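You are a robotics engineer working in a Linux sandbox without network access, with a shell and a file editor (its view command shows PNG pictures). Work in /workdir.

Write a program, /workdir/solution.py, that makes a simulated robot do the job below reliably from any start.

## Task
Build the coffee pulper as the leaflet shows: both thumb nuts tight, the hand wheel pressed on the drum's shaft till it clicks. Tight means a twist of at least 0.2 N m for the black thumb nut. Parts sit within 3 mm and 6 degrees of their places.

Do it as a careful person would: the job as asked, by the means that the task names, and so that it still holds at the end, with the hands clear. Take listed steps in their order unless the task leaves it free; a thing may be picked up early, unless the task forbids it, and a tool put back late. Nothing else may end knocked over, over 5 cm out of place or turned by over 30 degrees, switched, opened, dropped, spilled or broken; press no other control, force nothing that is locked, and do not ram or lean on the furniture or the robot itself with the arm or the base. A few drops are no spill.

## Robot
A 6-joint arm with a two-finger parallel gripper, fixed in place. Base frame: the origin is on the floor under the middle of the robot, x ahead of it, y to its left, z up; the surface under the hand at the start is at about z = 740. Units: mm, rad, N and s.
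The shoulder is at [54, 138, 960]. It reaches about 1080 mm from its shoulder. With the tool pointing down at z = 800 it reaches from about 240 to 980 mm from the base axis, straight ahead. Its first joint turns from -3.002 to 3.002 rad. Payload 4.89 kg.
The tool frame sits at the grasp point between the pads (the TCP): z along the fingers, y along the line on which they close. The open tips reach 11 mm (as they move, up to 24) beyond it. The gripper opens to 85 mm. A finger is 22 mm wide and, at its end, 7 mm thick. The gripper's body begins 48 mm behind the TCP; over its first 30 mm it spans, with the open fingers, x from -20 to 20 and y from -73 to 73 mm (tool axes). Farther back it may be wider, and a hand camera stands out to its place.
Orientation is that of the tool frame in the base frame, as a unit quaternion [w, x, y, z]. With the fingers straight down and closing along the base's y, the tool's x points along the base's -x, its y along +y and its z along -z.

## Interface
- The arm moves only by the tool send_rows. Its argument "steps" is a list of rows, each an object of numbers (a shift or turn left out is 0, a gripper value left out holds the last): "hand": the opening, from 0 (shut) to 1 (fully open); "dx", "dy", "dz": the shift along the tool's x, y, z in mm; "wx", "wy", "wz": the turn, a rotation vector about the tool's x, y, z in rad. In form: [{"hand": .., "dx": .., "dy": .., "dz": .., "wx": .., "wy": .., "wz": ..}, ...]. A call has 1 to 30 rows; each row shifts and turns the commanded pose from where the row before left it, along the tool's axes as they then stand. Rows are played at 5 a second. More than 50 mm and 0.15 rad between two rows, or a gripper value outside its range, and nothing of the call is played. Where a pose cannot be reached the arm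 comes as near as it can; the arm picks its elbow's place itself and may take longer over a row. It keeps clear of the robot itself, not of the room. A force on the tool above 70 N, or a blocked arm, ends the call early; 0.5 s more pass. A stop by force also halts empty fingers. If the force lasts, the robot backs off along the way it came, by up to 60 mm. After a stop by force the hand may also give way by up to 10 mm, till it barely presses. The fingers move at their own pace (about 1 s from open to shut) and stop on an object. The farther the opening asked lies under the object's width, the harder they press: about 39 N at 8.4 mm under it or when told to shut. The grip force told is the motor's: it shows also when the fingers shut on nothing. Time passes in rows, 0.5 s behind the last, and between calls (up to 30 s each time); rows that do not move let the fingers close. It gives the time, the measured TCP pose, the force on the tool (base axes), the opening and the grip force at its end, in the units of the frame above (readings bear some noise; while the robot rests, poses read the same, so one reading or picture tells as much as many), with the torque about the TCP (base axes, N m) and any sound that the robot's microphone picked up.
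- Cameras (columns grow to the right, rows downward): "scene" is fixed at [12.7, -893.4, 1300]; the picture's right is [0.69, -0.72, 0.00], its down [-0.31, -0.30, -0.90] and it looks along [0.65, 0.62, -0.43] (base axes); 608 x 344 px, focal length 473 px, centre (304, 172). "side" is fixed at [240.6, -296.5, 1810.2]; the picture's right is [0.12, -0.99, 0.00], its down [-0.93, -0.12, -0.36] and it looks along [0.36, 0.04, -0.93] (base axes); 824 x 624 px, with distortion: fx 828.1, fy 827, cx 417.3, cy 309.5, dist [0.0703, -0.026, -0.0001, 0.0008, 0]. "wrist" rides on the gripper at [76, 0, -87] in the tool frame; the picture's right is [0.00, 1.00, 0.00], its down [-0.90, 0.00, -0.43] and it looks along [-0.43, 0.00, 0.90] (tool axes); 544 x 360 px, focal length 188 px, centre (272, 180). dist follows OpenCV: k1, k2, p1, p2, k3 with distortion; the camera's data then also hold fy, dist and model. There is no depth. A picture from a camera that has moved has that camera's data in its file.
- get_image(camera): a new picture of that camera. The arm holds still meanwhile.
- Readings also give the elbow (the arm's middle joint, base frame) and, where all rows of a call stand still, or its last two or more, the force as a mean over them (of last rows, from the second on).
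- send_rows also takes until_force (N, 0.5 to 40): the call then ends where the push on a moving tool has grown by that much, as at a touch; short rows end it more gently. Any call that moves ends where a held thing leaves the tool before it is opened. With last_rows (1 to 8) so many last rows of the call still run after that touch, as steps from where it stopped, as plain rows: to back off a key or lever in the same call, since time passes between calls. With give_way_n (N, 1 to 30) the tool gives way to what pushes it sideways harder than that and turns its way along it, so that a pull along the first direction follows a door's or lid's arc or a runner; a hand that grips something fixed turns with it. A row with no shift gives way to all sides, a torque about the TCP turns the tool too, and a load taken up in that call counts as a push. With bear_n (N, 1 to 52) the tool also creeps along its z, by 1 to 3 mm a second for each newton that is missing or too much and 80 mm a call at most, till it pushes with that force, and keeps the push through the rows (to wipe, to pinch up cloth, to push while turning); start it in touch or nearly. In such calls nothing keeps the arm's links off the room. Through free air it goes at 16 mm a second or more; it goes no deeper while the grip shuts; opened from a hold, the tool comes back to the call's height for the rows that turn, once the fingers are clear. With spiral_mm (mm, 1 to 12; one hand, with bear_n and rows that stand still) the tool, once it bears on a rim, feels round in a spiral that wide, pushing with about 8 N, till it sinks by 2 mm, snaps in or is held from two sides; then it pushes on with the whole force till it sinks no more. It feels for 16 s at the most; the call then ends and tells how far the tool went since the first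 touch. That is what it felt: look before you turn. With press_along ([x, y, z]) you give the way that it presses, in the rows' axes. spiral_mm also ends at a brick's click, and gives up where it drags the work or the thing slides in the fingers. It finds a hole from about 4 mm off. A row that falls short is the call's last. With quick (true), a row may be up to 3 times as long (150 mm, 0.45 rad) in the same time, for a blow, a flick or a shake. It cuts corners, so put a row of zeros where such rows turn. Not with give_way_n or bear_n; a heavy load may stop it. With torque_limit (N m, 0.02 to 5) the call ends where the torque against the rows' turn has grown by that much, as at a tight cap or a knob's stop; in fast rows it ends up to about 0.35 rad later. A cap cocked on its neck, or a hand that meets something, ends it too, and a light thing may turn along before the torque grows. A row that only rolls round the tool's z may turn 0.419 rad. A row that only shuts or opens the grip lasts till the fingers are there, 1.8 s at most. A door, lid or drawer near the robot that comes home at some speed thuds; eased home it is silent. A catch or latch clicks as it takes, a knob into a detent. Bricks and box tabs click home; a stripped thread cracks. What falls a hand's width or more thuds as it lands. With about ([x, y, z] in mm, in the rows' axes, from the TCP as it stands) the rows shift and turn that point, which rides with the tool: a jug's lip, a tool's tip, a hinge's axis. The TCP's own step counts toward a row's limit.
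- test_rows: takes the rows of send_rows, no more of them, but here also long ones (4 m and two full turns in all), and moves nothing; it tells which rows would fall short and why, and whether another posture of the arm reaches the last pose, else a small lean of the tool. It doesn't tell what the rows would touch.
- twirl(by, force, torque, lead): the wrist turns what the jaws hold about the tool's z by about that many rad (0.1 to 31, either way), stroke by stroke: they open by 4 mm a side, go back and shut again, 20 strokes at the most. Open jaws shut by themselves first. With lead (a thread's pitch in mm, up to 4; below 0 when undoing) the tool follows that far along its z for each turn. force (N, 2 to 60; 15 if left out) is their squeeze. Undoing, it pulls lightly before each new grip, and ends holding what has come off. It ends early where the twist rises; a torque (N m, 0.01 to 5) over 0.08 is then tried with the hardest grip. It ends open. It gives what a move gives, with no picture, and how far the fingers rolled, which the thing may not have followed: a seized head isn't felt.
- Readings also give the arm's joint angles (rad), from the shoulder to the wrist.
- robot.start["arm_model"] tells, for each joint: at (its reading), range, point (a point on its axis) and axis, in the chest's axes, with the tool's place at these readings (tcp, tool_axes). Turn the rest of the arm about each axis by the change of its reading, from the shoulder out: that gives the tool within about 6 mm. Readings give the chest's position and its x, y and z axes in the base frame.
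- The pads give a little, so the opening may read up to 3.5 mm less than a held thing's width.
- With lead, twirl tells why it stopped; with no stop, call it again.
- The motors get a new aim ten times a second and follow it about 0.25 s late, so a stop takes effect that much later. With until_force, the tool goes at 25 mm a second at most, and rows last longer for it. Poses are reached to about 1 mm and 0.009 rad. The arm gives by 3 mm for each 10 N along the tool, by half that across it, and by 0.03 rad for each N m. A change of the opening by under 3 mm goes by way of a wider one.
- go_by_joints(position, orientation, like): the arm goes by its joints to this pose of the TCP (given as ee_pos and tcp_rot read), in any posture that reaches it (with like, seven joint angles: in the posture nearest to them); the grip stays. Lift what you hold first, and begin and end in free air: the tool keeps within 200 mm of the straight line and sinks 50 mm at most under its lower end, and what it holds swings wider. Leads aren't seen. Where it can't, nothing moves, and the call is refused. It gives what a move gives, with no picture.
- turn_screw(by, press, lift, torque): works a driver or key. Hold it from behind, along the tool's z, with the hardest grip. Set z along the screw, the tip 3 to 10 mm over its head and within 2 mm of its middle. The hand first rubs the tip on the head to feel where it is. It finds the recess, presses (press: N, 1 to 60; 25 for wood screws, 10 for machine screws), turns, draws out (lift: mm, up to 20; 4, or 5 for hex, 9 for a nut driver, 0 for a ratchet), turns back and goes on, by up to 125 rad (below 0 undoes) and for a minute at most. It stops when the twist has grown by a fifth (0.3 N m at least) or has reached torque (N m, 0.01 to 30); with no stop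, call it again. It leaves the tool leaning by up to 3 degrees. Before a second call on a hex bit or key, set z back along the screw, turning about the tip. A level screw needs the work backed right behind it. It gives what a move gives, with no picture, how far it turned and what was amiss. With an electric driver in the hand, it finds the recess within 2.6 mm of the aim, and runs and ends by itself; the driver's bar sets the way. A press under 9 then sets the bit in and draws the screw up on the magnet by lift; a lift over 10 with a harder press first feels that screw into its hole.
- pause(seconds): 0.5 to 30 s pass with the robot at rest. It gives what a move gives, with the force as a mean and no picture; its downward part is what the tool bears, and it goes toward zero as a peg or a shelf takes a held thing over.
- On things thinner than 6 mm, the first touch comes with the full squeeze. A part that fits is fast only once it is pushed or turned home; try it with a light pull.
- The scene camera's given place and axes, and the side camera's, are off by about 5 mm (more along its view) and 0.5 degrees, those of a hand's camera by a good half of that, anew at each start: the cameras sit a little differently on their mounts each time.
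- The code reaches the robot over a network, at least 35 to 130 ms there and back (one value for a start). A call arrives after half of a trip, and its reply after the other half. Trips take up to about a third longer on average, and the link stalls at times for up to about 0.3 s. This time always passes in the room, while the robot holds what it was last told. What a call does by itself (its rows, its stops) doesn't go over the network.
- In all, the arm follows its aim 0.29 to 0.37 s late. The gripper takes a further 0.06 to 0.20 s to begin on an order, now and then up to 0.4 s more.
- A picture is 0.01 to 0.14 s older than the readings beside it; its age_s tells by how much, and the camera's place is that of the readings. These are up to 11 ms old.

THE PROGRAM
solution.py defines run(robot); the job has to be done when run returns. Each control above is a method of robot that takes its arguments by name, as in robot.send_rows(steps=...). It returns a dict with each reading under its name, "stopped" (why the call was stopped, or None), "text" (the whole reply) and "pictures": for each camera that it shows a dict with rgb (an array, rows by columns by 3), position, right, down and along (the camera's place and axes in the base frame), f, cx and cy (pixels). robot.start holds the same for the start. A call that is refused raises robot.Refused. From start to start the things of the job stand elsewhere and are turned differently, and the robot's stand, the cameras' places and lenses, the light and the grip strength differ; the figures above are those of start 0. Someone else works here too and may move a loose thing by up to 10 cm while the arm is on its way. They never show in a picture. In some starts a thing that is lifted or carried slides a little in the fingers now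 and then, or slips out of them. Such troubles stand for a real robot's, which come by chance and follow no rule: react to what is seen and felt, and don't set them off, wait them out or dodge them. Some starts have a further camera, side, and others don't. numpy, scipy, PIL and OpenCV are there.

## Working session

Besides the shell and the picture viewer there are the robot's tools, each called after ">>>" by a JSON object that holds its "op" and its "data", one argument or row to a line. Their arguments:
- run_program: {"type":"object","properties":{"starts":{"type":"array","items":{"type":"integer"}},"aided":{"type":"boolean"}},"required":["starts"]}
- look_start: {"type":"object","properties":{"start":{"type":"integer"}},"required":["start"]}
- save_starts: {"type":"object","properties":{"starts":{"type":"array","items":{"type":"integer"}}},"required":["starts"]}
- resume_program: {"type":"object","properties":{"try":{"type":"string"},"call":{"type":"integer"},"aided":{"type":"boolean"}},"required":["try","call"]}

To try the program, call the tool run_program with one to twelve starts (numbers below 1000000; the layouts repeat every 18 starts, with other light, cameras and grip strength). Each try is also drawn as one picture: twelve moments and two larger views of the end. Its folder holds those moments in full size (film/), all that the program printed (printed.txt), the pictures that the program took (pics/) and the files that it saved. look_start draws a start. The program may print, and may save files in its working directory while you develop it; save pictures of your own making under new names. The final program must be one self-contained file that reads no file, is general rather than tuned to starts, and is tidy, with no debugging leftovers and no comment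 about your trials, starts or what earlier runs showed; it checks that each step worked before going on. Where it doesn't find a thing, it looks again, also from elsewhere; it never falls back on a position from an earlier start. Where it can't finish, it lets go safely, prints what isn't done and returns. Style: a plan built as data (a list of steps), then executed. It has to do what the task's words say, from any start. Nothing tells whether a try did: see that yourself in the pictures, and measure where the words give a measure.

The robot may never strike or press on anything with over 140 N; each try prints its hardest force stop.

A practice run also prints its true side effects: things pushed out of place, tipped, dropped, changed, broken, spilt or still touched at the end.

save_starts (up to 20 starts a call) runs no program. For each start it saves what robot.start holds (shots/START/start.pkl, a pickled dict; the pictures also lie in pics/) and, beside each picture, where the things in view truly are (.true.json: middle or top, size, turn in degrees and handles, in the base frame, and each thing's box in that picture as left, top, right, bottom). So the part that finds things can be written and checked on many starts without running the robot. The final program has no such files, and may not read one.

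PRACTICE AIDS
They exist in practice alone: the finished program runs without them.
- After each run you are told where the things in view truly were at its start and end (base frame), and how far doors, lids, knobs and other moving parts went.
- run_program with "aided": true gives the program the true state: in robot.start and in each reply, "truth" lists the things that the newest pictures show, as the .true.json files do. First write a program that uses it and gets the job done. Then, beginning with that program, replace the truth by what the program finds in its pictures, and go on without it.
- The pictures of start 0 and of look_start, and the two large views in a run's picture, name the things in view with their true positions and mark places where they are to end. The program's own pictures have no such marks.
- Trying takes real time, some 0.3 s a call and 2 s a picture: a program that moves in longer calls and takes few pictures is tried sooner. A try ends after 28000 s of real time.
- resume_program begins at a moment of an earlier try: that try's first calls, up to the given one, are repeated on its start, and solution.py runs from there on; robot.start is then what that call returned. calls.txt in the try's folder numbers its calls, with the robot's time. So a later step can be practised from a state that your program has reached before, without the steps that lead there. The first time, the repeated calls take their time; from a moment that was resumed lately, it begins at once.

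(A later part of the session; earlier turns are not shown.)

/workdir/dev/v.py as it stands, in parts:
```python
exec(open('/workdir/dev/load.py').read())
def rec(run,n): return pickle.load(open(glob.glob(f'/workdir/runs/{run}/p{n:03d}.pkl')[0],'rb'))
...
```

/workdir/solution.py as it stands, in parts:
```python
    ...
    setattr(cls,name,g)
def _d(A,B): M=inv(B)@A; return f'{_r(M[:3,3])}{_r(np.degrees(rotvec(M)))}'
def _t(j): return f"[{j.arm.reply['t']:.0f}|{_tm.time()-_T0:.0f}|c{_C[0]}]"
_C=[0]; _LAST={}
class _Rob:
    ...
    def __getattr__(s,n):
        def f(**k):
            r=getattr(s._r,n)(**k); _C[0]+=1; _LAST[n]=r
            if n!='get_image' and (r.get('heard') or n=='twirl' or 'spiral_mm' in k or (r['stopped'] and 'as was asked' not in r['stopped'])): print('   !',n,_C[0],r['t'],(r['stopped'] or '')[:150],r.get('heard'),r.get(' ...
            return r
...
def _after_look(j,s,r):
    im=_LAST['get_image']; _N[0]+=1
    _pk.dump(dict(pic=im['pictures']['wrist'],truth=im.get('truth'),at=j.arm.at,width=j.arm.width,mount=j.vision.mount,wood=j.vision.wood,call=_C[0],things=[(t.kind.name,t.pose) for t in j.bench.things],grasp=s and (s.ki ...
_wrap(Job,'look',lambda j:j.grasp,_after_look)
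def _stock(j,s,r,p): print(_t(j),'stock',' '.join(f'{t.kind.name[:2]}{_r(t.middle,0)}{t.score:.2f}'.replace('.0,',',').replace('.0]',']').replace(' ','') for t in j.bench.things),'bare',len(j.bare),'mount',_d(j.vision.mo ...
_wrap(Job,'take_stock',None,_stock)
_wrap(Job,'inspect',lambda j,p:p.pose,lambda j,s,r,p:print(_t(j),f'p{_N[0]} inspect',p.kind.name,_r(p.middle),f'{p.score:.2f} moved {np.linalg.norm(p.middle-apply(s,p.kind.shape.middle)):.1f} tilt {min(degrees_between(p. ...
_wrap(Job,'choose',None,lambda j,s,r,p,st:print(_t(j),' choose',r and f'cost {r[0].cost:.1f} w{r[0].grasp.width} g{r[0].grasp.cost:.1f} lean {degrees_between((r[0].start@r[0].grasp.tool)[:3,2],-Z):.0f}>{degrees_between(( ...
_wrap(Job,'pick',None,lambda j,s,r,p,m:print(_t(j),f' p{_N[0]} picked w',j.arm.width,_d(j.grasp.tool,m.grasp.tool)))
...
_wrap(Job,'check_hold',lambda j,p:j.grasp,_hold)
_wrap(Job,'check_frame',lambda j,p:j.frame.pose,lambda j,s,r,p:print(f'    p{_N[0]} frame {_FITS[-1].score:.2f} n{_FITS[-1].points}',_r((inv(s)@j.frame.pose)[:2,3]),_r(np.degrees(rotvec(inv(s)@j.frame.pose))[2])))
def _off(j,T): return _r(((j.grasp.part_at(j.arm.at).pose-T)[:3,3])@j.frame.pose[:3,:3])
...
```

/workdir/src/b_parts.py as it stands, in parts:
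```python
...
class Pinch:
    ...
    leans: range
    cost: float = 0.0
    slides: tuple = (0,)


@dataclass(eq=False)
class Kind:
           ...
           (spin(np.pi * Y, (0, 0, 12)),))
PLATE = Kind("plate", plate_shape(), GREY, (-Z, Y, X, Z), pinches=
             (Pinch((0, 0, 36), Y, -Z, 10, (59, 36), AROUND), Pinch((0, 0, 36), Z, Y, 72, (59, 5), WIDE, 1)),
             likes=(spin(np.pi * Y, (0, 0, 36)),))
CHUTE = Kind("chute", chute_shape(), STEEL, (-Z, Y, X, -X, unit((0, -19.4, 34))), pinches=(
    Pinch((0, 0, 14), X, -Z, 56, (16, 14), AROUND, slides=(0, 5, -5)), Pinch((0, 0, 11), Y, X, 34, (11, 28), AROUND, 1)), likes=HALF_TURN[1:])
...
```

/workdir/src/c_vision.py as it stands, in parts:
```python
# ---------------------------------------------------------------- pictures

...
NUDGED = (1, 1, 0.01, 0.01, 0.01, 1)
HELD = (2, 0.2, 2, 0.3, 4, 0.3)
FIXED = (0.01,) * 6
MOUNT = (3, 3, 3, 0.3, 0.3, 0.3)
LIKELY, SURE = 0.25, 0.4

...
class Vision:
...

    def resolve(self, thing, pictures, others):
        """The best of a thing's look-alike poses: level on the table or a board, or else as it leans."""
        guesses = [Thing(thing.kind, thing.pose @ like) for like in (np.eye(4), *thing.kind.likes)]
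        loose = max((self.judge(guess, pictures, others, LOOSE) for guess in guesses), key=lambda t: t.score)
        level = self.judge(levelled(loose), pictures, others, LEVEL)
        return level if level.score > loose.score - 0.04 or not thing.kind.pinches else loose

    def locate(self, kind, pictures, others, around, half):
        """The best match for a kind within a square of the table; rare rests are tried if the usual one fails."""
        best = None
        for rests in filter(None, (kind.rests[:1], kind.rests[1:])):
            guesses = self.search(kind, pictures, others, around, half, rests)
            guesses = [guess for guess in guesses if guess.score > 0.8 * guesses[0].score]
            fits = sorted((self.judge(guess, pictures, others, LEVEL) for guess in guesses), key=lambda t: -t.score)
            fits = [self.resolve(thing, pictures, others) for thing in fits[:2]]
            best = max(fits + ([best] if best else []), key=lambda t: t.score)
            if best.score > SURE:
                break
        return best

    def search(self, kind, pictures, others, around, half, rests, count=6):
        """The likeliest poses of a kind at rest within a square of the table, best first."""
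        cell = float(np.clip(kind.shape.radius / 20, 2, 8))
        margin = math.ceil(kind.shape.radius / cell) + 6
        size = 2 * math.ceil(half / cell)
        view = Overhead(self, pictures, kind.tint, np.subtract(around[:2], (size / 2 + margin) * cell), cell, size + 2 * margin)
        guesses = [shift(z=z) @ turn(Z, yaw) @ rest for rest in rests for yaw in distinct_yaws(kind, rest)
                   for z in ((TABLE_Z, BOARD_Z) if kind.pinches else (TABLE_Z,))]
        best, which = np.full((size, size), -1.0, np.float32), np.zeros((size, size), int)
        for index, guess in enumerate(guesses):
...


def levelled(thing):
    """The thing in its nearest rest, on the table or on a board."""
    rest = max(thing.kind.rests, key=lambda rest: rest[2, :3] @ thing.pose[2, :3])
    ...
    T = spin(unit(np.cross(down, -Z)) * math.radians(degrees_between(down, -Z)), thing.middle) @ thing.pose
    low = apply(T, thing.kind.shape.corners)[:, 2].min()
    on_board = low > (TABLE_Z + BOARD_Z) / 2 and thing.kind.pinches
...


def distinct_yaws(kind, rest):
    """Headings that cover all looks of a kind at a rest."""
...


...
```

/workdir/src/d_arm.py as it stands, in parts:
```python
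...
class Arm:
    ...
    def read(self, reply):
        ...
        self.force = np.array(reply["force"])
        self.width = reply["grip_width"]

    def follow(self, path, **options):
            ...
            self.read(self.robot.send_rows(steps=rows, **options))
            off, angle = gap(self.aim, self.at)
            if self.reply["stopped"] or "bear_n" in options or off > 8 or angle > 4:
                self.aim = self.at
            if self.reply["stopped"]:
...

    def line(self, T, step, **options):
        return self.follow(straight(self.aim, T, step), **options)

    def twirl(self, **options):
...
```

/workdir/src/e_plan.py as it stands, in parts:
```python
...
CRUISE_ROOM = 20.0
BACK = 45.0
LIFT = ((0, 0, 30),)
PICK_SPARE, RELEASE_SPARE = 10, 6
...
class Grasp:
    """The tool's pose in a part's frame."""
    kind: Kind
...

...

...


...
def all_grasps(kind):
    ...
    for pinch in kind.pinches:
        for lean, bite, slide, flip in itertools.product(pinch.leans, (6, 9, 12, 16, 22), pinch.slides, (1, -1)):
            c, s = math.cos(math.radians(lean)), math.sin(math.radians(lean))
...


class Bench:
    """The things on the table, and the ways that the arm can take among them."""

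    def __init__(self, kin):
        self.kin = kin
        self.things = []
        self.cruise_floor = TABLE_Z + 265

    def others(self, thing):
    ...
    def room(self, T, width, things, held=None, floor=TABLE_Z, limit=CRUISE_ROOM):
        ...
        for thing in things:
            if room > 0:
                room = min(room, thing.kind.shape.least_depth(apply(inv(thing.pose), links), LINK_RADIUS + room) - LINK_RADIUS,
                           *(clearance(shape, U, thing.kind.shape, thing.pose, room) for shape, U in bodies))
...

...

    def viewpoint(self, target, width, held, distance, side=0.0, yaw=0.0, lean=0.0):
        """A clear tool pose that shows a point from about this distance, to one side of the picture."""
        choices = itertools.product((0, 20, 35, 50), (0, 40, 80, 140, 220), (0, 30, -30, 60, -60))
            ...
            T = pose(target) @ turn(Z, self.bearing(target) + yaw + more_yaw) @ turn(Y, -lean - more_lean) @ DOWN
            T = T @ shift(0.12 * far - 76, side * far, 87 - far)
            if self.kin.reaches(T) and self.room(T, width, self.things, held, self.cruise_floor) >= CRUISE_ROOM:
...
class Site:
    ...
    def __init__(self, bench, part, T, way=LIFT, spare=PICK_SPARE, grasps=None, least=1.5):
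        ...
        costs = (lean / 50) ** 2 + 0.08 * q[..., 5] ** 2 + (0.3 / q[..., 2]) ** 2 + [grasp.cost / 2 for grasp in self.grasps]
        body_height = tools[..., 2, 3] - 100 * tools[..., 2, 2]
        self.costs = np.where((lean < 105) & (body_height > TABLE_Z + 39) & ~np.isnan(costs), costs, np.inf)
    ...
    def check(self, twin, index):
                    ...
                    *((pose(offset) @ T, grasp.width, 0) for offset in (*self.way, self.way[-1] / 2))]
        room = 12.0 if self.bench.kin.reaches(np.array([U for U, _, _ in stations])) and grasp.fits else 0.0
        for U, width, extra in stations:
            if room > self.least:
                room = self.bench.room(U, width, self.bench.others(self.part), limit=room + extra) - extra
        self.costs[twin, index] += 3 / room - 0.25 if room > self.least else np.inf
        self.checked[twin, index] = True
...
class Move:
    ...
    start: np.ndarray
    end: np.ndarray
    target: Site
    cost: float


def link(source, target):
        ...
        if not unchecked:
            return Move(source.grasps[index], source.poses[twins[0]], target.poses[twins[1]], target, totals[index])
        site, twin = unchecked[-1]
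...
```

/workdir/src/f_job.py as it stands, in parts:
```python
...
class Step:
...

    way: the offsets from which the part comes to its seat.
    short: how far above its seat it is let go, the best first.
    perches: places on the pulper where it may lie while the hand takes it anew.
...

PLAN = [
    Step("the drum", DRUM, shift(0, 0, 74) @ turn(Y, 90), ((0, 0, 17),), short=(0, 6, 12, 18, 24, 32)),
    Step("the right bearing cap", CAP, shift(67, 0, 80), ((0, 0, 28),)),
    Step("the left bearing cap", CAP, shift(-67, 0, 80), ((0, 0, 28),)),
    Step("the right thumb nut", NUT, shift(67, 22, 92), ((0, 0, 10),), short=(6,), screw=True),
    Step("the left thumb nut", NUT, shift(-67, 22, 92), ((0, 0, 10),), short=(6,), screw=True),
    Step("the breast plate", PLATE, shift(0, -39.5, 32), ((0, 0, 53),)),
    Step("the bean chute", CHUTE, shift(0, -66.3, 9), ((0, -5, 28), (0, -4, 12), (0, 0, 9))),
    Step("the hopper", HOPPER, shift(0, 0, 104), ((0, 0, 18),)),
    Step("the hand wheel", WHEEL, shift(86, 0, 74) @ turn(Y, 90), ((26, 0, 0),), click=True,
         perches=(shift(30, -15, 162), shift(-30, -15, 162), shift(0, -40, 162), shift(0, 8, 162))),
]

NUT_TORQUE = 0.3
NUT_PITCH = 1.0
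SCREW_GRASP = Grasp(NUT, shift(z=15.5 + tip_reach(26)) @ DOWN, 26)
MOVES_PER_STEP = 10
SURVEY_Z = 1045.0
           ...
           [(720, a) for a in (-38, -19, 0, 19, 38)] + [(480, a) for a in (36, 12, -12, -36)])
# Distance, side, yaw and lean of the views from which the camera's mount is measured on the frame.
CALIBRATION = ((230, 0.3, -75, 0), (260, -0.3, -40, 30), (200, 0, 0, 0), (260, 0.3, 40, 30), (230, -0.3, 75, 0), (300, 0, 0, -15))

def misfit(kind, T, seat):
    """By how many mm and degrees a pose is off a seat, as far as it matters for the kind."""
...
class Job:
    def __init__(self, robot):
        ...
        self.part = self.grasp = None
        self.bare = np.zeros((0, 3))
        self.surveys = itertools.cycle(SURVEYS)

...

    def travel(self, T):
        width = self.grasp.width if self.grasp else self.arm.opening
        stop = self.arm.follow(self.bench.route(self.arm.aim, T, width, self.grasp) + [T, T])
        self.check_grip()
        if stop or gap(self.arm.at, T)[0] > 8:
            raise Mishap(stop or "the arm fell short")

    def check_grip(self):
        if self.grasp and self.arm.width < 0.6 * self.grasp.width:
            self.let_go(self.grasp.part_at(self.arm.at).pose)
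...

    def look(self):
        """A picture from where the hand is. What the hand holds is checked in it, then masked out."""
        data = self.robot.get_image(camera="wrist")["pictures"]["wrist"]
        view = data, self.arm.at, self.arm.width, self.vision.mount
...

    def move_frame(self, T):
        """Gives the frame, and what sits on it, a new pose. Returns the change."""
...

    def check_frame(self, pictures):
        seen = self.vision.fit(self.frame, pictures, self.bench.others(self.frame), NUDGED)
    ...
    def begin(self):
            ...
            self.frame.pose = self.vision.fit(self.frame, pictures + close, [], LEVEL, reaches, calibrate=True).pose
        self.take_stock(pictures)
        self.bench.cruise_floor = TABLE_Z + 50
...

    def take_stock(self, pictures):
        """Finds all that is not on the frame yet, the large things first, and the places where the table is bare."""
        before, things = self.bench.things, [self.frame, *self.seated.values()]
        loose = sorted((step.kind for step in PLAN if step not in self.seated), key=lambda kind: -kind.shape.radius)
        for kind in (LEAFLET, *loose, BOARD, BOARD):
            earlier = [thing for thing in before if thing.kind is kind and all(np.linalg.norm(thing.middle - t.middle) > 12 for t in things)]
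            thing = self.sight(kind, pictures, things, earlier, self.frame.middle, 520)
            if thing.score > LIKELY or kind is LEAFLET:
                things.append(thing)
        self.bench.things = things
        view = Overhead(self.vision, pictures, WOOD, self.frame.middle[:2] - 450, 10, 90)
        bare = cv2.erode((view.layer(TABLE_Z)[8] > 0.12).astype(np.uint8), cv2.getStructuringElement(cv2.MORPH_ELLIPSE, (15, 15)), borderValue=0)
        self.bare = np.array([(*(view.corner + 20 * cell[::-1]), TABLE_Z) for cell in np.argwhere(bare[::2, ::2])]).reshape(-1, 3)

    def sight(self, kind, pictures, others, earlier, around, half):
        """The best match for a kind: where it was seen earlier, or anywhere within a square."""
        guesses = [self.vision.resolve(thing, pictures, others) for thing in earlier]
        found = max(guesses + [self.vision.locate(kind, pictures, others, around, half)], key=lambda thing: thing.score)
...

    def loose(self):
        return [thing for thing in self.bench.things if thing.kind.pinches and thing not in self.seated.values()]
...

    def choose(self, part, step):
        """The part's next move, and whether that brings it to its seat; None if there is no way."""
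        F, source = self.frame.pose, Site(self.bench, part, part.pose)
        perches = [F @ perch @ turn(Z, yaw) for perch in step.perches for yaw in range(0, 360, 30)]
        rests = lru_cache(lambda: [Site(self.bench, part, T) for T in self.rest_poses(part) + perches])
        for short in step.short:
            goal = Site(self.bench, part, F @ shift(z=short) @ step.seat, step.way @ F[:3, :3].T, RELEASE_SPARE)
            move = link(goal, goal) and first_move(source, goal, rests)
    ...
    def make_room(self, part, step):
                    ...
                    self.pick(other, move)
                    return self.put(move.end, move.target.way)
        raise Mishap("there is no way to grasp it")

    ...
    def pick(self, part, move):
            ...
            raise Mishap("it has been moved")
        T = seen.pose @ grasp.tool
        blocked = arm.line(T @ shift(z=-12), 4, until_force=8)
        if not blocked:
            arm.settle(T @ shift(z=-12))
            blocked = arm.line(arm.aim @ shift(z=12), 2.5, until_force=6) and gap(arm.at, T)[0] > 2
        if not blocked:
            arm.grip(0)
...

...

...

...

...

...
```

View /workdir/o.png

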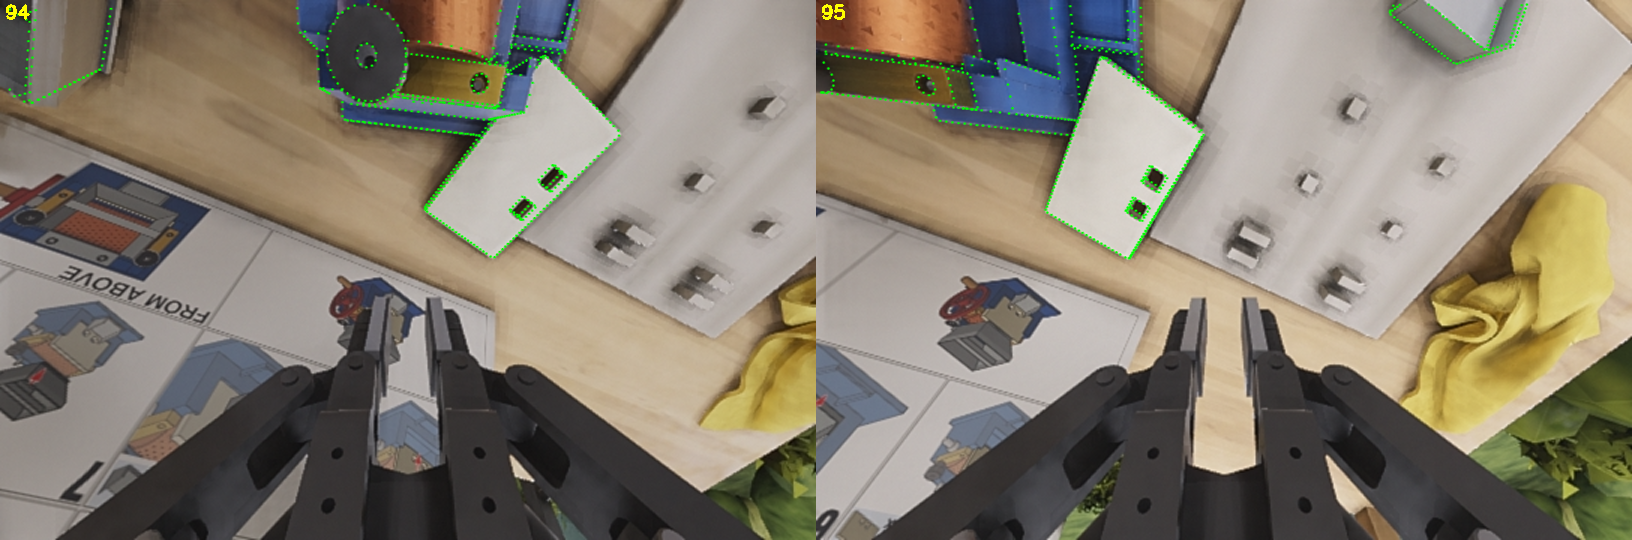

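```bash
cd /workdir && cat > dev/ed.py <<'E'
def edit(path,*pairs):
    p='/workdir/src/'+path; s=open(p).read()
    for a,b in zip(pairs[::2],pairs[1::2]):
        if isinstance(a,tuple):
            i=s.index(a[0]); j=s.index(a[1],i) if a[1] else len(s); assert s.count(a[0])==1,a[0]; s=s[:i]+b+s[j:]
        else:
            assert s.count(a)==1,(s.count(a),a); s=s.replace(a,b)
    open(p,'w').write(s)
E
python - <<'E'
import sys; sys.path.insert(0,'/workdir/dev'); from ed import edit
edit('b_parts.py',
"    slides: tuple = (0,)\n","    slides: tuple = (0,)\n    bites: tuple = (6, 9, 12, 16, 22)\n",
('PLATE = Kind(','CHUTE = Kind('),'''PLATE = Kind("plate", plate_shape(), GREY, (-Z, Y, X, Z), likes=(spin(np.pi * Y, (0, 0, 36)),), pinches=(
    Pinch((0, 0, 36), Y, -Z, 10, (59, 36), AROUND, slides=(0, 20, -20)),
    Pinch((0, 0, 36), Z, Y, 72, (59, 5), WIDE, slides=(0, 12, -12, 24, -24, 36, -36), bites=(0, 2, 4, 6, 8)),
    Pinch((0, 0, 36), Z, -Y, 72, (59, 5), WIDE, slides=(0, 12, -12, 24, -24, 36, -36), bites=(0, 2, 4, 6, 8))))
''')
edit('c_vision.py',
"HELD = (2, 0.2, 2, 0.3, 4, 0.3)\nFIXED = (0.01,) * 6\n","SEATED = (0.7, 0.7, 0.5, 0.7, 0.7, 1)\nHELD = (0.7, 0.4, 0.4, 0.3, 1, 0.3)\nSLID = (2, 0.4, 0.4, 0.3, 3, 0.3)\n",
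"LIKELY, SURE = 0.25, 0.4","LIKELY, SURE = 0.25, 0.45",
('    def resolve(','    def locate('),'''    def resolve(self, thing, pictures, others):
        """The best of a thing's poses near a guess. A look-alike or a leaning pose has to fit clearly better."""
        options = []
        for index, like in enumerate((np.eye(4), *thing.kind.likes)):
            guess, handicap = Thing(thing.kind, thing.pose @ like), 0.02 * (index > 0)
            options += [(self.judge(levelled(guess, z), pictures, others, LEVEL), handicap) for z in floors(thing.kind)]
            if thing.kind.pinches:
                options.append((self.judge(guess, pictures, others, LOOSE), handicap + 0.08))
        return max(options, key=lambda option: option[0].score - option[1])[0]

    def slid(self, part, pads, picture, margin):
        """The pose of a part that has clearly slid between the pads, else None. It shows only across the line of sight."""
        sight = pads[:3, :3].T @ (part.middle - picture.camera[:3, 3])
        pivot = pads @ spin(math.atan2(sight[0], sight[2]) * Y)
        options = []
        for x, angle in ((0, 0), (3, 0), (-3, 0), (6, 0), (-6, 0), *itertools.product((0, 4, -4), (8, -8))):
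            guess = Thing(part.kind, pivot @ shift(x) @ turn(Y, angle) @ inv(pivot) @ part.pose)
            found = self.fit(guess, [picture], (), SLID, (3, 2, 1.5, 1, 1), pivot)
            off, angle = gap(found.pose @ inv(part.pose) @ pivot, pivot)
            options.append((found.score - 0.004 * (off + angle), off > 1.5 or angle > 5, found.pose))
        merit, far, T = max(options, key=lambda option: option[0])
        return T if far and merit > self.fit(part, [picture], (), HELD, (2, 1.5, 1), pivot).score + margin else None

''',
'''        guesses = [shift(z=z) @ turn(Z, yaw) @ rest for rest in rests for yaw in distinct_yaws(kind, rest)
                   for z in ((TABLE_Z, BOARD_Z) if kind.pinches else (TABLE_Z,))]
''','''        guesses = [shift(z=z) @ turn(Z, yaw) @ rest for rest in rests for yaw in distinct_yaws(kind, rest) for z in floors(kind)]
''',
'''def levelled(thing):
    """The thing in its nearest rest, on the table or on a board."""''','''def floors(kind):
    return (TABLE_Z, BOARD_Z) if kind.pinches else (TABLE_Z,)


def levelled(thing, z):
    """The thing in its nearest rest, on a floor at this height."""''',
('    low = apply(T, thing.kind.shape.corners)','def distinct_yaws'),'''    return Thing(thing.kind, shift(z=z - apply(T, thing.kind.shape.corners)[:, 2].min()) @ T)


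''')
edit('d_arm.py',
'''            off, angle = gap(self.aim, self.at)
            if self.reply["stopped"] or "bear_n" in options or off > 8 or angle > 4:
''','''            if self.reply["stopped"] or "bear_n" in options:
''',
'''    def line(self, T, step, **options):
        return self.follow(straight(self.aim, T, step), **options)
''','''    def line(self, stops, step, **options):
        """Moves straight from stop to stop, by rows of a length."""
        return self.follow([T for A, B in zip([self.aim, *stops], stops) for T in straight(A, B, step)], **options)
''')
edit('e_plan.py',
'''    """The tool's pose in a part's frame."""''','''    """The tool's pose in a part's frame. doubt: by how many mm it may be wrong, as after a slide."""''',
"    cost: float = 0.0\n\n    @cached_property\n    def fits","    cost: float = 0.0\n    doubt: float = 0.0\n\n    @cached_property\n    def fits",
"itertools.product(pinch.leans, (6, 9, 12, 16, 22), pinch.slides","itertools.product(pinch.leans, pinch.bites, pinch.slides",
"        self.things = []\n","        self.things = []\n        self.misses = []\n",
'''    """The things on the table, and the ways that the arm can take among them."""''','''    """The things on the table, the tool poses at which a grasp has missed, and the ways that the arm can take."""''',
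"            if room > 0:\n","            if room > -OVERLAP:\n",
"BACK = 45.0\n","OVERLAP = 2.5\nBACK = 45.0\n",
"distance, side=0.0, yaw=0.0, lean=0.0):\n        \"\"\"A clear tool pose that shows a point from about this distance, to one side of the picture.\"\"\"",
"distance, side=0.0, behind=0.12, yaw=0.0, lean=0.0):\n        \"\"\"A clear tool pose that shows a point from about a distance, the camera standing aside and behind by shares of it.\"\"\"",
"shift(0.12 * far - 76,","shift(behind * far - 76,",
"        body_height = ",'''        for miss in bench.misses:
            M = inv(miss) @ tools
            costs += 2 * ((np.linalg.norm(M[..., :3, 3], axis=-1) < 10) & (np.abs(M[..., 1, 1]) > 0.93) & (M[..., 2, 2] > 0.93))
        body_height = ''',
"        room = 12.0 if self.bench.kin.reaches(np.array([U for U, _, _ in stations])) and grasp.fits else 0.0\n",
"        room = 12.0 if self.bench.kin.reaches(np.array([U for U, _, _ in stations])) and (self.least < 0 or grasp.fits) else -math.inf\n",
"3 / room - 0.25 if room > self.least","3 / max(room, 1) - 0.25 if room > self.least",
"    end: np.ndarray\n    target: Site\n","    end: np.ndarray\n    source: Site\n    target: Site\n",
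"target.poses[twins[1]], target, totals[index])","target.poses[twins[1]], source, target, totals[index])")
edit('f_job.py',
('    way: the offsets from which','    short: how far'),"    way: the offsets by which the part comes to its seat; the last lies just before the tight place.\n",
('PLAN = [','NUT_TORQUE'),'''PLAN = [
    Step("the drum", DRUM, shift(0, 0, 74) @ turn(Y, 90), ((0, 0, 48), (0, 0, 17)), short=(0, 6, 12, 18, 24, 32)),
    Step("the right bearing cap", CAP, shift(67, 0, 80), ((0, 0, 40), (0, 0, 28))),
    Step("the left bearing cap", CAP, shift(-67, 0, 80), ((0, 0, 40), (0, 0, 28))),
    Step("the right thumb nut", NUT, shift(67, 22, 92), ((0, 0, 22), (0, 0, 10)), short=(6,), screw=True),
    Step("the left thumb nut", NUT, shift(-67, 22, 92), ((0, 0, 22), (0, 0, 10)), short=(6,), screw=True),
    Step("the breast plate", PLATE, shift(0, -39.5, 32), ((0, 0, 68), (0, 0, 53))),
    Step("the bean chute", CHUTE, shift(0, -66.3, 9), ((0, -5, 35), (0, -4, 12), (0, 0, 9.5))),
    Step("the hopper", HOPPER, shift(0, 0, 104), ((0, 0, 32), (0, 0, 18))),
    Step("the hand wheel", WHEEL, shift(86, 0, 74) @ turn(Y, 90), ((36, 0, 0), (25, 0, 0)), click=True,
         perches=(shift(30, -15, 162), shift(-30, -15, 162), shift(0, -40, 162), shift(0, 8, 162))),
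]

''',
"MOVES_PER_STEP = 10","MOVES_PER_STEP = 14",
('# Distance, side, yaw and lean','def misfit'),'''# The views from which the camera's mount is measured on the frame: distance, side, behind, yaw and lean.
CALIBRATION = ((230, 0.3, 0.12, -75, 0), (260, -0.3, 0.12, -40, 30), (200, 0, 0.12, 0, 0),
               (260, 0.3, 0.12, 40, 30), (230, -0.3, 0.12, 75, 0), (300, 0, 0.12, 0, -15))


''',
"        self.bare = np.zeros((0, 3))\n","        self.decoys = []\n        self.bare = np.zeros((0, 3))\n",
('    def travel(','    def check_grip'),'''    def travel(self, T):
        arm = self.arm
        stop = arm.follow(self.bench.route(arm.aim, T, self.grasp.width if self.grasp else arm.opening, self.grasp) + [T, T])
        self.check_grip()
        if stop or gap(arm.at, T)[0] > 8:
            arm.aim = arm.at
            raise Mishap(stop or "the arm fell short")

''',
('    def look(self)','    def move_frame'),'''    def release(self, T):
        self.let_go(T)
        self.arm.line([self.arm.aim @ shift(z=-BACK)], 5, until_force=12)

    def look(self, margin=0.12):
        """A picture from where the hand is. What the hand holds is checked for a slide, then masked out."""
        arm, grasp = self.arm, self.grasp
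        view = self.robot.get_image(camera="wrist")["pictures"]["wrist"], arm.at, arm.width, self.vision.mount
        if not grasp:
            return Picture(*view)
        T = self.vision.slid(grasp.part_at(arm.at), arm.at @ shift(z=tip_reach(grasp.width) - 6), Picture(*view), margin)
        if T is not None:
            self.grasp = Grasp(grasp.kind, inv(T) @ arm.at, grasp.width, doubt=2.0)
        return Picture(*view, self.grasp.part_at(arm.at))

    def look_at(self, target, *view):
        self.travel(self.bench.viewpoint(target, self.arm.width, self.grasp, *view))
        return self.look()

    def look_around(self, target, distance):
        side = 0.45 if apply(inv(self.arm.at), target)[1] < 0 else -0.45
        return [self.look_at(target, distance, *view) for view in ((side, 0.38), (-side, 0.38), (0, -0.05))]

''',
('    def take_stock(','        view = Overhead(self.vision, pictures, WOOD'),'''    def take_stock(self, pictures):
        """Confirms what is known, searches for the rest, the large things first, and notes where the table is bare."""
        things = [self.frame, *self.seated.values()]
        wanted = [LEAFLET, *sorted((step.kind for step in PLAN if step not in self.seated), key=lambda kind: -kind.shape.radius), BOARD, BOARD]
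        for thing in [thing for thing in self.bench.things if thing not in things]:
            seen = self.vision.resolve(thing, pictures, self.bench.others(thing))
            if seen.score > 1.4 * LIKELY and thing.kind in wanted:
                things.append(seen)
                wanted.remove(thing.kind)
        for kind in wanted:
            thing = self.sight(kind, pictures, things + [decoy for decoy in self.decoys if decoy.kind is kind], self.frame.middle, 520)
            if thing.score > LIKELY or kind is LEAFLET:
                things.append(thing)
            elif kind.pinches:
                self.decoys = []
        self.bench.things = things
''',
('    def sight(','    def loose('),'''    def sight(self, kind, pictures, others, around, half):
        """The best match for a kind within a square."""
        found = self.vision.locate(kind, pictures, others, around, half)
        # The plate's faces look alike, so it keeps the heading that it has beside the drum.
        if kind is PLATE and any(other.kind is DRUM and other.pose[:3, 2] @ found.pose[:3, 0] < -0.9 for other in others):
            found.pose = found.pose @ turn(Z, 180)
        return found

    def inspect(self, part):
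        """Looks at a loose part from close by, and follows it if it has been moved."""
        for _ in range(3):
            target, others = part.middle, self.bench.others(part)
            pictures = self.look_around(target, 150 + part.kind.shape.radius)
            seen = self.vision.resolve(part, pictures, others)
            found = self.sight(part.kind, pictures, others, target, 130)
            if found.score > seen.score + 0.04:
                seen = found
            if seen.score < 1.2 * LIKELY:
                break
            part.pose, part.score = seen.pose, seen.score
            if np.linalg.norm(part.middle - target) < 30:
                return
        self.discard(part)
        raise Mishap("it is not where it was")

    def discard(self, part):
        self.bench.things.remove(part)
        self.decoys.append(part)

''',
'''        F, source = self.frame.pose, Site(self.bench, part, part.pose)
''','''        F = self.frame.pose
        way = step.way @ F[:3, :3].T
        source = Site(self.bench, part, part.pose, way if self.distance_to_seat(part, step) < 25 else LIFT)
''',
"step.seat, step.way @ F[:3, :3].T, RELEASE_SPARE)","step.seat, way, RELEASE_SPARE)",
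"    def choose(self, part, step):",'''    def distance_to_seat(self, part, step):
        return np.linalg.norm(part.middle - apply(self.frame.pose @ step.seat, part.kind.shape.middle))

    def choose(self, part, step):''',
"return self.put(move.end, move.target.way)\n        raise Mishap(\"there is no way to grasp it\")","return self.set_down(move.end)\n        raise Mishap(\"there is no way to grasp it\")",
('        T = seen.pose @ grasp.tool\n','    def lay_aside'),'''        T = seen.pose @ grasp.tool
        blocked = arm.line([T @ shift(z=-12)], 4, until_force=8)
        if not blocked:
            arm.settle(T @ shift(z=-12))
            blocked = arm.line([arm.aim @ shift(z=12)], 2.5, until_force=6) and gap(arm.at, T)[0] > 2
        if not blocked:
            arm.grip(0)
        if blocked or abs(arm.width - grasp.width) > 2.5:
            self.bench.misses.append(T)
            if arm.width < 0.5 * grasp.width:
                self.discard(part)
            arm.grip(opening_for(grasp.width, PICK_SPARE))
            arm.line([arm.aim @ shift(z=-BACK)], 5, until_force=12)
            raise Mishap("the fingers did not get hold of it")
        miss = apply(inv(T), arm.at[:3, 3])
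        self.part, self.grasp, self.decoys = part, Grasp(part.kind, grasp.tool @ shift(miss[0], 0, miss[2]), grasp.width), []
        self.bench.things.remove(part)
        stop = arm.line([pose(offset) @ arm.aim for offset in move.source.way[::-1]], 4, until_force=18)
        self.check_grip()
        if stop:
            self.bench.misses.append(T)
            self.release(seen.pose)
            raise Mishap("it does not come free")

    def stops(self, T, way):
        """The tool's poses along a way to a pose of the part, checked for the part as it is held now."""
        site = Site(self.bench, self.part, T, way, RELEASE_SPARE, [self.grasp], -OVERLAP)
        site.check(0, 0)
        if np.isinf(site.costs[0, 0]):
            raise Mishap("it does not lie well in the fingers")
        return [pose(offset) @ T @ self.grasp.tool for offset in way]

    def set_down(self, T):
        """Lowers the held part till it rests at a pose, and lets go."""
        self.travel(self.stops(T, LIFT)[0])
        self.look()
        start = self.stops(T, LIFT)[0]
        self.arm.line([start, shift(z=-LIFT[0][2] - 5) @ start], 2.5, until_force=4)
        self.check_grip()
        self.release(T)

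    def fit_in(self, T, way, step):
        """Brings the held part to its seat, and lets go."""
        pictures = [self.look_at(self.frame.middle, 280, 0.5)]
        T = self.check_frame(pictures) @ T
        self.travel(self.stops(T, way)[0])
        for margin in (0.12, 0.04, 0.04):
            T = self.check_frame(pictures + [self.look(margin)]) @ T
            stops, pictures = self.stops(T, way), []
            if self.push_home(T, stops, way[-1], step.click):
                return self.release(T)
            self.arm.line(stops[::-1], 3, until_force=15)
            self.check_grip()
        raise Mishap("it does not go in")

    def push_home(self, T, stops, last, click):
        """Feels the part along its way, and round in a spiral where it is held up. Returns whether it has arrived."""
        arm, out, doubt = self.arm, unit(last), self.grasp.doubt
        arm.heard = ""

        def left():
            return (self.grasp.part_at(arm.at).middle - apply(T, self.part.kind.shape.middle)) @ out

        def clicked():
            return "snap" in arm.heard or "click" in arm.heard

        if not arm.line(stops, 2.5, until_force=7):
            arm.settle(stops[-1], inv(self.grasp.tool)[:3, 3])
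            arm.line([pose(-last - 5 * out) @ arm.aim], 2, until_force=7)
        self.check_grip()
        if left() > 2 - 2 * doubt and not clicked():
            arm.follow([arm.aim] * 2, bear_n=8, spiral_mm=3 + doubt, press_along=list(-out @ arm.aim[:3, :3]))
            self.check_grip()
        if click and left() < 6 and not clicked():
            arm.line([pose(-10 * out) @ arm.aim], 1, until_force=10)
        return clicked() if click else left() < 2.5 + doubt

''',
"                return self.put(move.end, move.target.way)\n        raise Mishap(\"there is no place","                return self.set_down(move.end)\n        raise Mishap(\"there is no place",
"        arm.line(tool, 4, until_force=8)\n","        arm.line([tool], 4, until_force=8)\n",
"        arm.line(arm.aim @ shift(z=-BACK), 5, until_force=12)\n        if not tight","        arm.line([arm.aim @ shift(z=-BACK)], 5, until_force=12)\n        if not tight",
('    def sits(','    def recover'),'''    def sits(self, part, step, pictures):
        """Whether pictures show a part in its seat. It takes the pose that they show."""
        others, seat = self.bench.others(part), Thing(part.kind, self.frame.pose @ step.seat)
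        close = self.vision.judge(seat, pictures, others, SEATED, (2, 1.5, 1))
        loose = self.vision.judge(seat, pictures, others, LOOSE)
        seen = close if close.score > 0.75 * loose.score else loose
        off, angle = misfit(part.kind, seen.pose, seat.pose)
        good = seen.score > 0.8 * LIKELY and off < 2.5 and angle < 5
        part.pose = seat.pose if good else seen.pose
        return good

    def carry(self, part, step):
        """Makes a part's next move. Returns whether that has brought it to its seat."""
        choice = self.choose(part, step)
        if not choice:
            self.make_room(part, step)
            return False
        move, last = choice
        self.pick(part, move)
        if last:
            self.fit_in(move.end, move.target.way, step)
            part.pose = self.frame.pose @ step.seat
        else:
            self.set_down(move.end)
        return last

    def advance(self, step):
        """Makes one move for a step, and checks the step if that was its last."""
        parts = [thing for thing in self.loose() if thing.kind is step.kind]
        if not parts:
            raise Mishap("it is not in sight")
        part = min(parts, key=lambda thing: self.distance_to_seat(thing, step))
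        self.inspect(part)
        there = self.distance_to_seat(part, step) < (8 if step.screw else 2) and not step.click
        if there or self.carry(part, step):
            if step.screw:
                self.screw_down(part, step)
            pictures = self.look_around(part.middle, 200)
            self.check_frame(pictures)
            if not self.sits(part, step, pictures) and not step.click:
                raise Mishap("it does not sit right")
            self.seated[step] = part

''',
"            self.arm.line(away, 4, until_force=15)","            self.arm.line([away], 4, until_force=15)")
E
cat > dev/tail.py <<'E'


# ---- dev only
import pickle as _pk, time as _tm, functools as _ft, traceback as _tb, builtins as _bi
_N=[0]; _T0=_tm.time(); _LOG=open('log.txt','w',buffering=1); _OUT=[]
def _p(*a): _bi.print(*a,file=_LOG)
def print(*a):
    _p('##',*a)
    s=' '.join(map(str,a))
    if 'in place' not in s: _OUT.append(f'c{_C[0]} '+s[4:60])
def _r(x,n=1): return str((np.round(np.asarray(x,float),n)+0.0).tolist()).replace(' ','').replace('.0,',',').replace('.0]',']')
def _wrap(cls,name,before=None,after=None):
    f=getattr(cls,name)
    @_ft.wraps(f)
    def g(self,*a,**k):
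        s=before(self,*a,**k) if before else None
        r=f(self,*a,**k)
        if after: after(self,s,r,*a,**k)
        return r
    setattr(cls,name,g)
def _d(A,B): M=inv(B)@A; return f'{_r(M[:3,3])}{_r(np.degrees(rotvec(M)))}'
def _t(j): return f"[{j.arm.reply['t']:.0f}|c{_C[0]}|p{_N[0]}]"
_C=[0]; _LAST={}
class _Rob:
    def __init__(s,r): s._r=r; s.start=r.start; s.Refused=r.Refused
    def __getattr__(s,n):
        def f(**k):
            r=getattr(s._r,n)(**k); _C[0]+=1; _LAST[n]=r
            if n!='get_image' and (r.get('heard') or n=='twirl' and r['stopped'] or 'spiral_mm' in k or (r['stopped'] and 'as was asked' not in r['stopped'])): _p('   !',n,f'c{_C[0]}',r['t'],(r['stopped'] or '').replace('; the commanded pose is now the measured one','')[:150],r.get('heard') or '',r.get('fingers rolled') or '',_r(r['force'],0),r['grip_width'])
            return r
        return f
def _true(j,k,at):
    ts=[t for t in _LAST['get_image'].get('truth') or [] if t['name'].split()[-1]==k.name]
    if not ts: return ''
    t=min(ts,key=lambda t:np.linalg.norm(t['centre']-at)); return f"TRUE{_r(t['centre']-at,0)}t{t['tilt']}"
def _after_look(j,s,r,*a):
    im=_LAST['get_image']; _N[0]+=1
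    _pk.dump(dict(pic=im['pictures']['wrist'],truth=im.get('truth'),at=j.arm.at,width=j.arm.width,mount=j.vision.mount,wood=j.vision.wood,call=_C[0],things=[(t.kind.name,t.pose) for t in j.bench.things],bare=j.bare,grasp=s and (s.kind.name,s.tool,s.width)),open(f'p{_N[0]:03d}.pkl','wb'))
    if s and s is not j.grasp: _p(f'    p{_N[0]} SLID',_d(inv(j.grasp.tool)@s.tool,np.eye(4)),_true(j,s.kind,j.grasp.part_at(j.arm.at).middle),'was',_true(j,s.kind,s.part_at(j.arm.at).middle))
_wrap(Job,'look',lambda j,*a:j.grasp,_after_look)
def _stock(j,s,r,p): _p(_t(j),'stock',' '.join(f'{t.kind.name[:2]}{_r(t.middle,0)}{t.score:.2f}' for t in j.bench.things if t not in j.seated.values() and not any(u.kind is t.kind and np.linalg.norm(u.middle-t.middle)<8 and u.score for u in s)),'bare',len(j.bare))
_wrap(Job,'take_stock',lambda j,p:list(j.bench.things),_stock)
_wrap(Job,'inspect',lambda j,p:p.pose,lambda j,s,r,p:_p(_t(j),'inspect',p.kind.name,_r(p.middle,0),f'{p.score:.2f} moved {np.linalg.norm(p.middle-apply(s,p.kind.shape.middle)):.0f} rest {np.argmax([p.pose[2,:3]@q[2,:3] for q in p.kind.rests])} tilt {min(degrees_between(p.pose[2,:3],q[2,:3]) for q in p.kind.rests):.0f}',_true(j,p.kind,p.middle)))
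_wrap(Job,'choose',None,lambda j,s,r,p,st:_p('    choose',r and f'cost {r[0].cost:.1f} w{r[0].grasp.width} g{r[0].grasp.cost:.1f} lean {degrees_between((r[0].start@r[0].grasp.tool)[:3,2],-Z):.0f}>{degrees_between((r[0].end@r[0].grasp.tool)[:3,2],-Z):.0f} '+('' if r[1] else 'VIA '+_r(r[0].end[:3,3],0))))
_FITS=[]
_wrap(Vision,'judge',None,lambda v,s,r,*a,**k:(_FITS.append(r),_FITS.__delitem__(slice(0,-10))))
_wrap(Job,'pick',None,lambda j,s,r,p,m:_p(f'    picked c{_C[0]} w',j.arm.width,f'seen {_FITS[-1].score:.2f} n{_FITS[-1].points}'))
def _cf(j,s,r,p):
    if gap(s,j.frame.pose)[0]>0.8 or gap(s,j.frame.pose)[1]>0.4: _p(f'    p{_N[0]} frame',_d(j.frame.pose,s),_true(j,FRAME,j.frame.middle))
_wrap(Job,'check_frame',lambda j,p:j.frame.pose,_cf)
def _off(j,T): return _r((j.grasp.part_at(j.arm.at).middle-apply(T,j.grasp.kind.shape.middle))@j.frame.pose[:3,:3])
_wrap(Job,'push_home',lambda j,T,*a:_true(j,j.grasp.kind,j.grasp.part_at(j.arm.at).middle),lambda j,s,r,T,*a:_p(_t(j),' push',s,'->',_off(j,T),'F',_r(j.arm.force@j.frame.pose[:3,:3],0),r))
def _sits(j,s,r,p,st,pics):
    S=j.frame.pose@st.seat
    _p(_t(j),' sits',r,f'{_FITS[-2].score:.2f}/{_FITS[-1].score:.2f} n{_FITS[-1].points}',_r(misfit(p.kind,_FITS[-1].pose,S)),_true(j,p.kind,apply(S,p.kind.shape.middle)))
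_wrap(Job,'sits',None,_sits)
_run=run
def run(robot):
    try: _run(_Rob(robot))
    except Exception: _p(_tb.format_exc()); _OUT.append(_tb.format_exc()[-500:])
    _bi.print('\n'.join(_OUT[-8:]),f'{_tm.time()-_T0:.0f}s')
E
./build.sh dev; python -m pyflakes solution.py 2>&1 | head; cat > dev/t5.py <<'E'
exec(open('/workdir/dev/v.py').read())
class R: pass
def job(run,n,start):
    rb=R(); rb.start=pickle.load(open(f'/workdir/shots/{start%18}/start.pkl','rb')); j=Job(rb)
    d=rec(run,n); j.vision,p,j.bench.things,g=setup(d); j.frame=[t for t in j.bench.things if t.kind is FRAME][0]; j.bench.cruise_floor=TABLE_Z+50
    j.bare=d.get('bare'); j.arm.aim=j.arm.at=d['at']
    for st in PLAN:
        for t in j.bench.things:
            if t.kind is st.kind and j.distance_to_seat(t,st)<1: j.seated[st]=t
    return j
def say(c):
    if not c: return print(None)
    m=c[0]; print(f'cost {m.cost:.1f} w{m.grasp.width} g{m.grasp.cost:.1f} lean {degrees_between((m.start@m.grasp.tool)[:3,2],-Z):.0f}>{degrees_between((m.end@m.grasp.tool)[:3,2],-Z):.0f}',c[1],r(m.end[:3,3]),r(m.end[2,:3]))
E
cat > dev/t6.py <<'E'
exec(open('/workdir/dev/t5.py').read())
j=job('014_start3',105,3); j.bare=np.array([[500,100,740.],[0,450,740]]); part=[t for t in j.bench.things if t.kind is PLATE][0]
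for _ in range(3):
    t=time.time(); c=j.choose(part,PLAN[5]); say(c); print(time.time()-t)
    if c[1]: break
    part.pose=c[0].end
E
OMP_NUM_THREADS=1 python dev/t6.py
```

```text
1556 solution.py
python3.13: No module named pyflakes
cost 6.4 w72 g2.1 lean 22>75 False [18.0, 481.2, 799.0] [-1.0, 0.0, 0.0]
1.3851423263549805
cost 3.7 w10 g1.6 lean 60>30 True [295.7, 623.0, 772.0] [-0.0, 0.0, 1.0]
0.1071007251739502
```

```bash
cd /workdir && ls && wc -l src/*.py dev/tail.py && cat build.sh
```

```text
build.sh
dev
o.png
o1.txt
o2.txt
pics
runs
shots
solution.py
src
start0
  218 src/a_geom.py
  155 src/b_parts.py
  323 src/c_vision.py
  131 src/d_arm.py
  193 src/e_plan.py
  475 src/f_job.py
   61 dev/tail.py
 1556 total
#!/bin/bash
# build.sh [dev [extra.py]]
cd /workdir; cat src/*.py > solution.py
if [ "$1" = dev ]; then cat dev/tail.py >> solution.py; [ -n "$2" ] && cat "$2" >> solution.py; fi
python3 -m pyflakes solution.py 2>/dev/null; python3 -c "import ast;ast.parse(open('solution.py').read())"; wc -l solution.py
```

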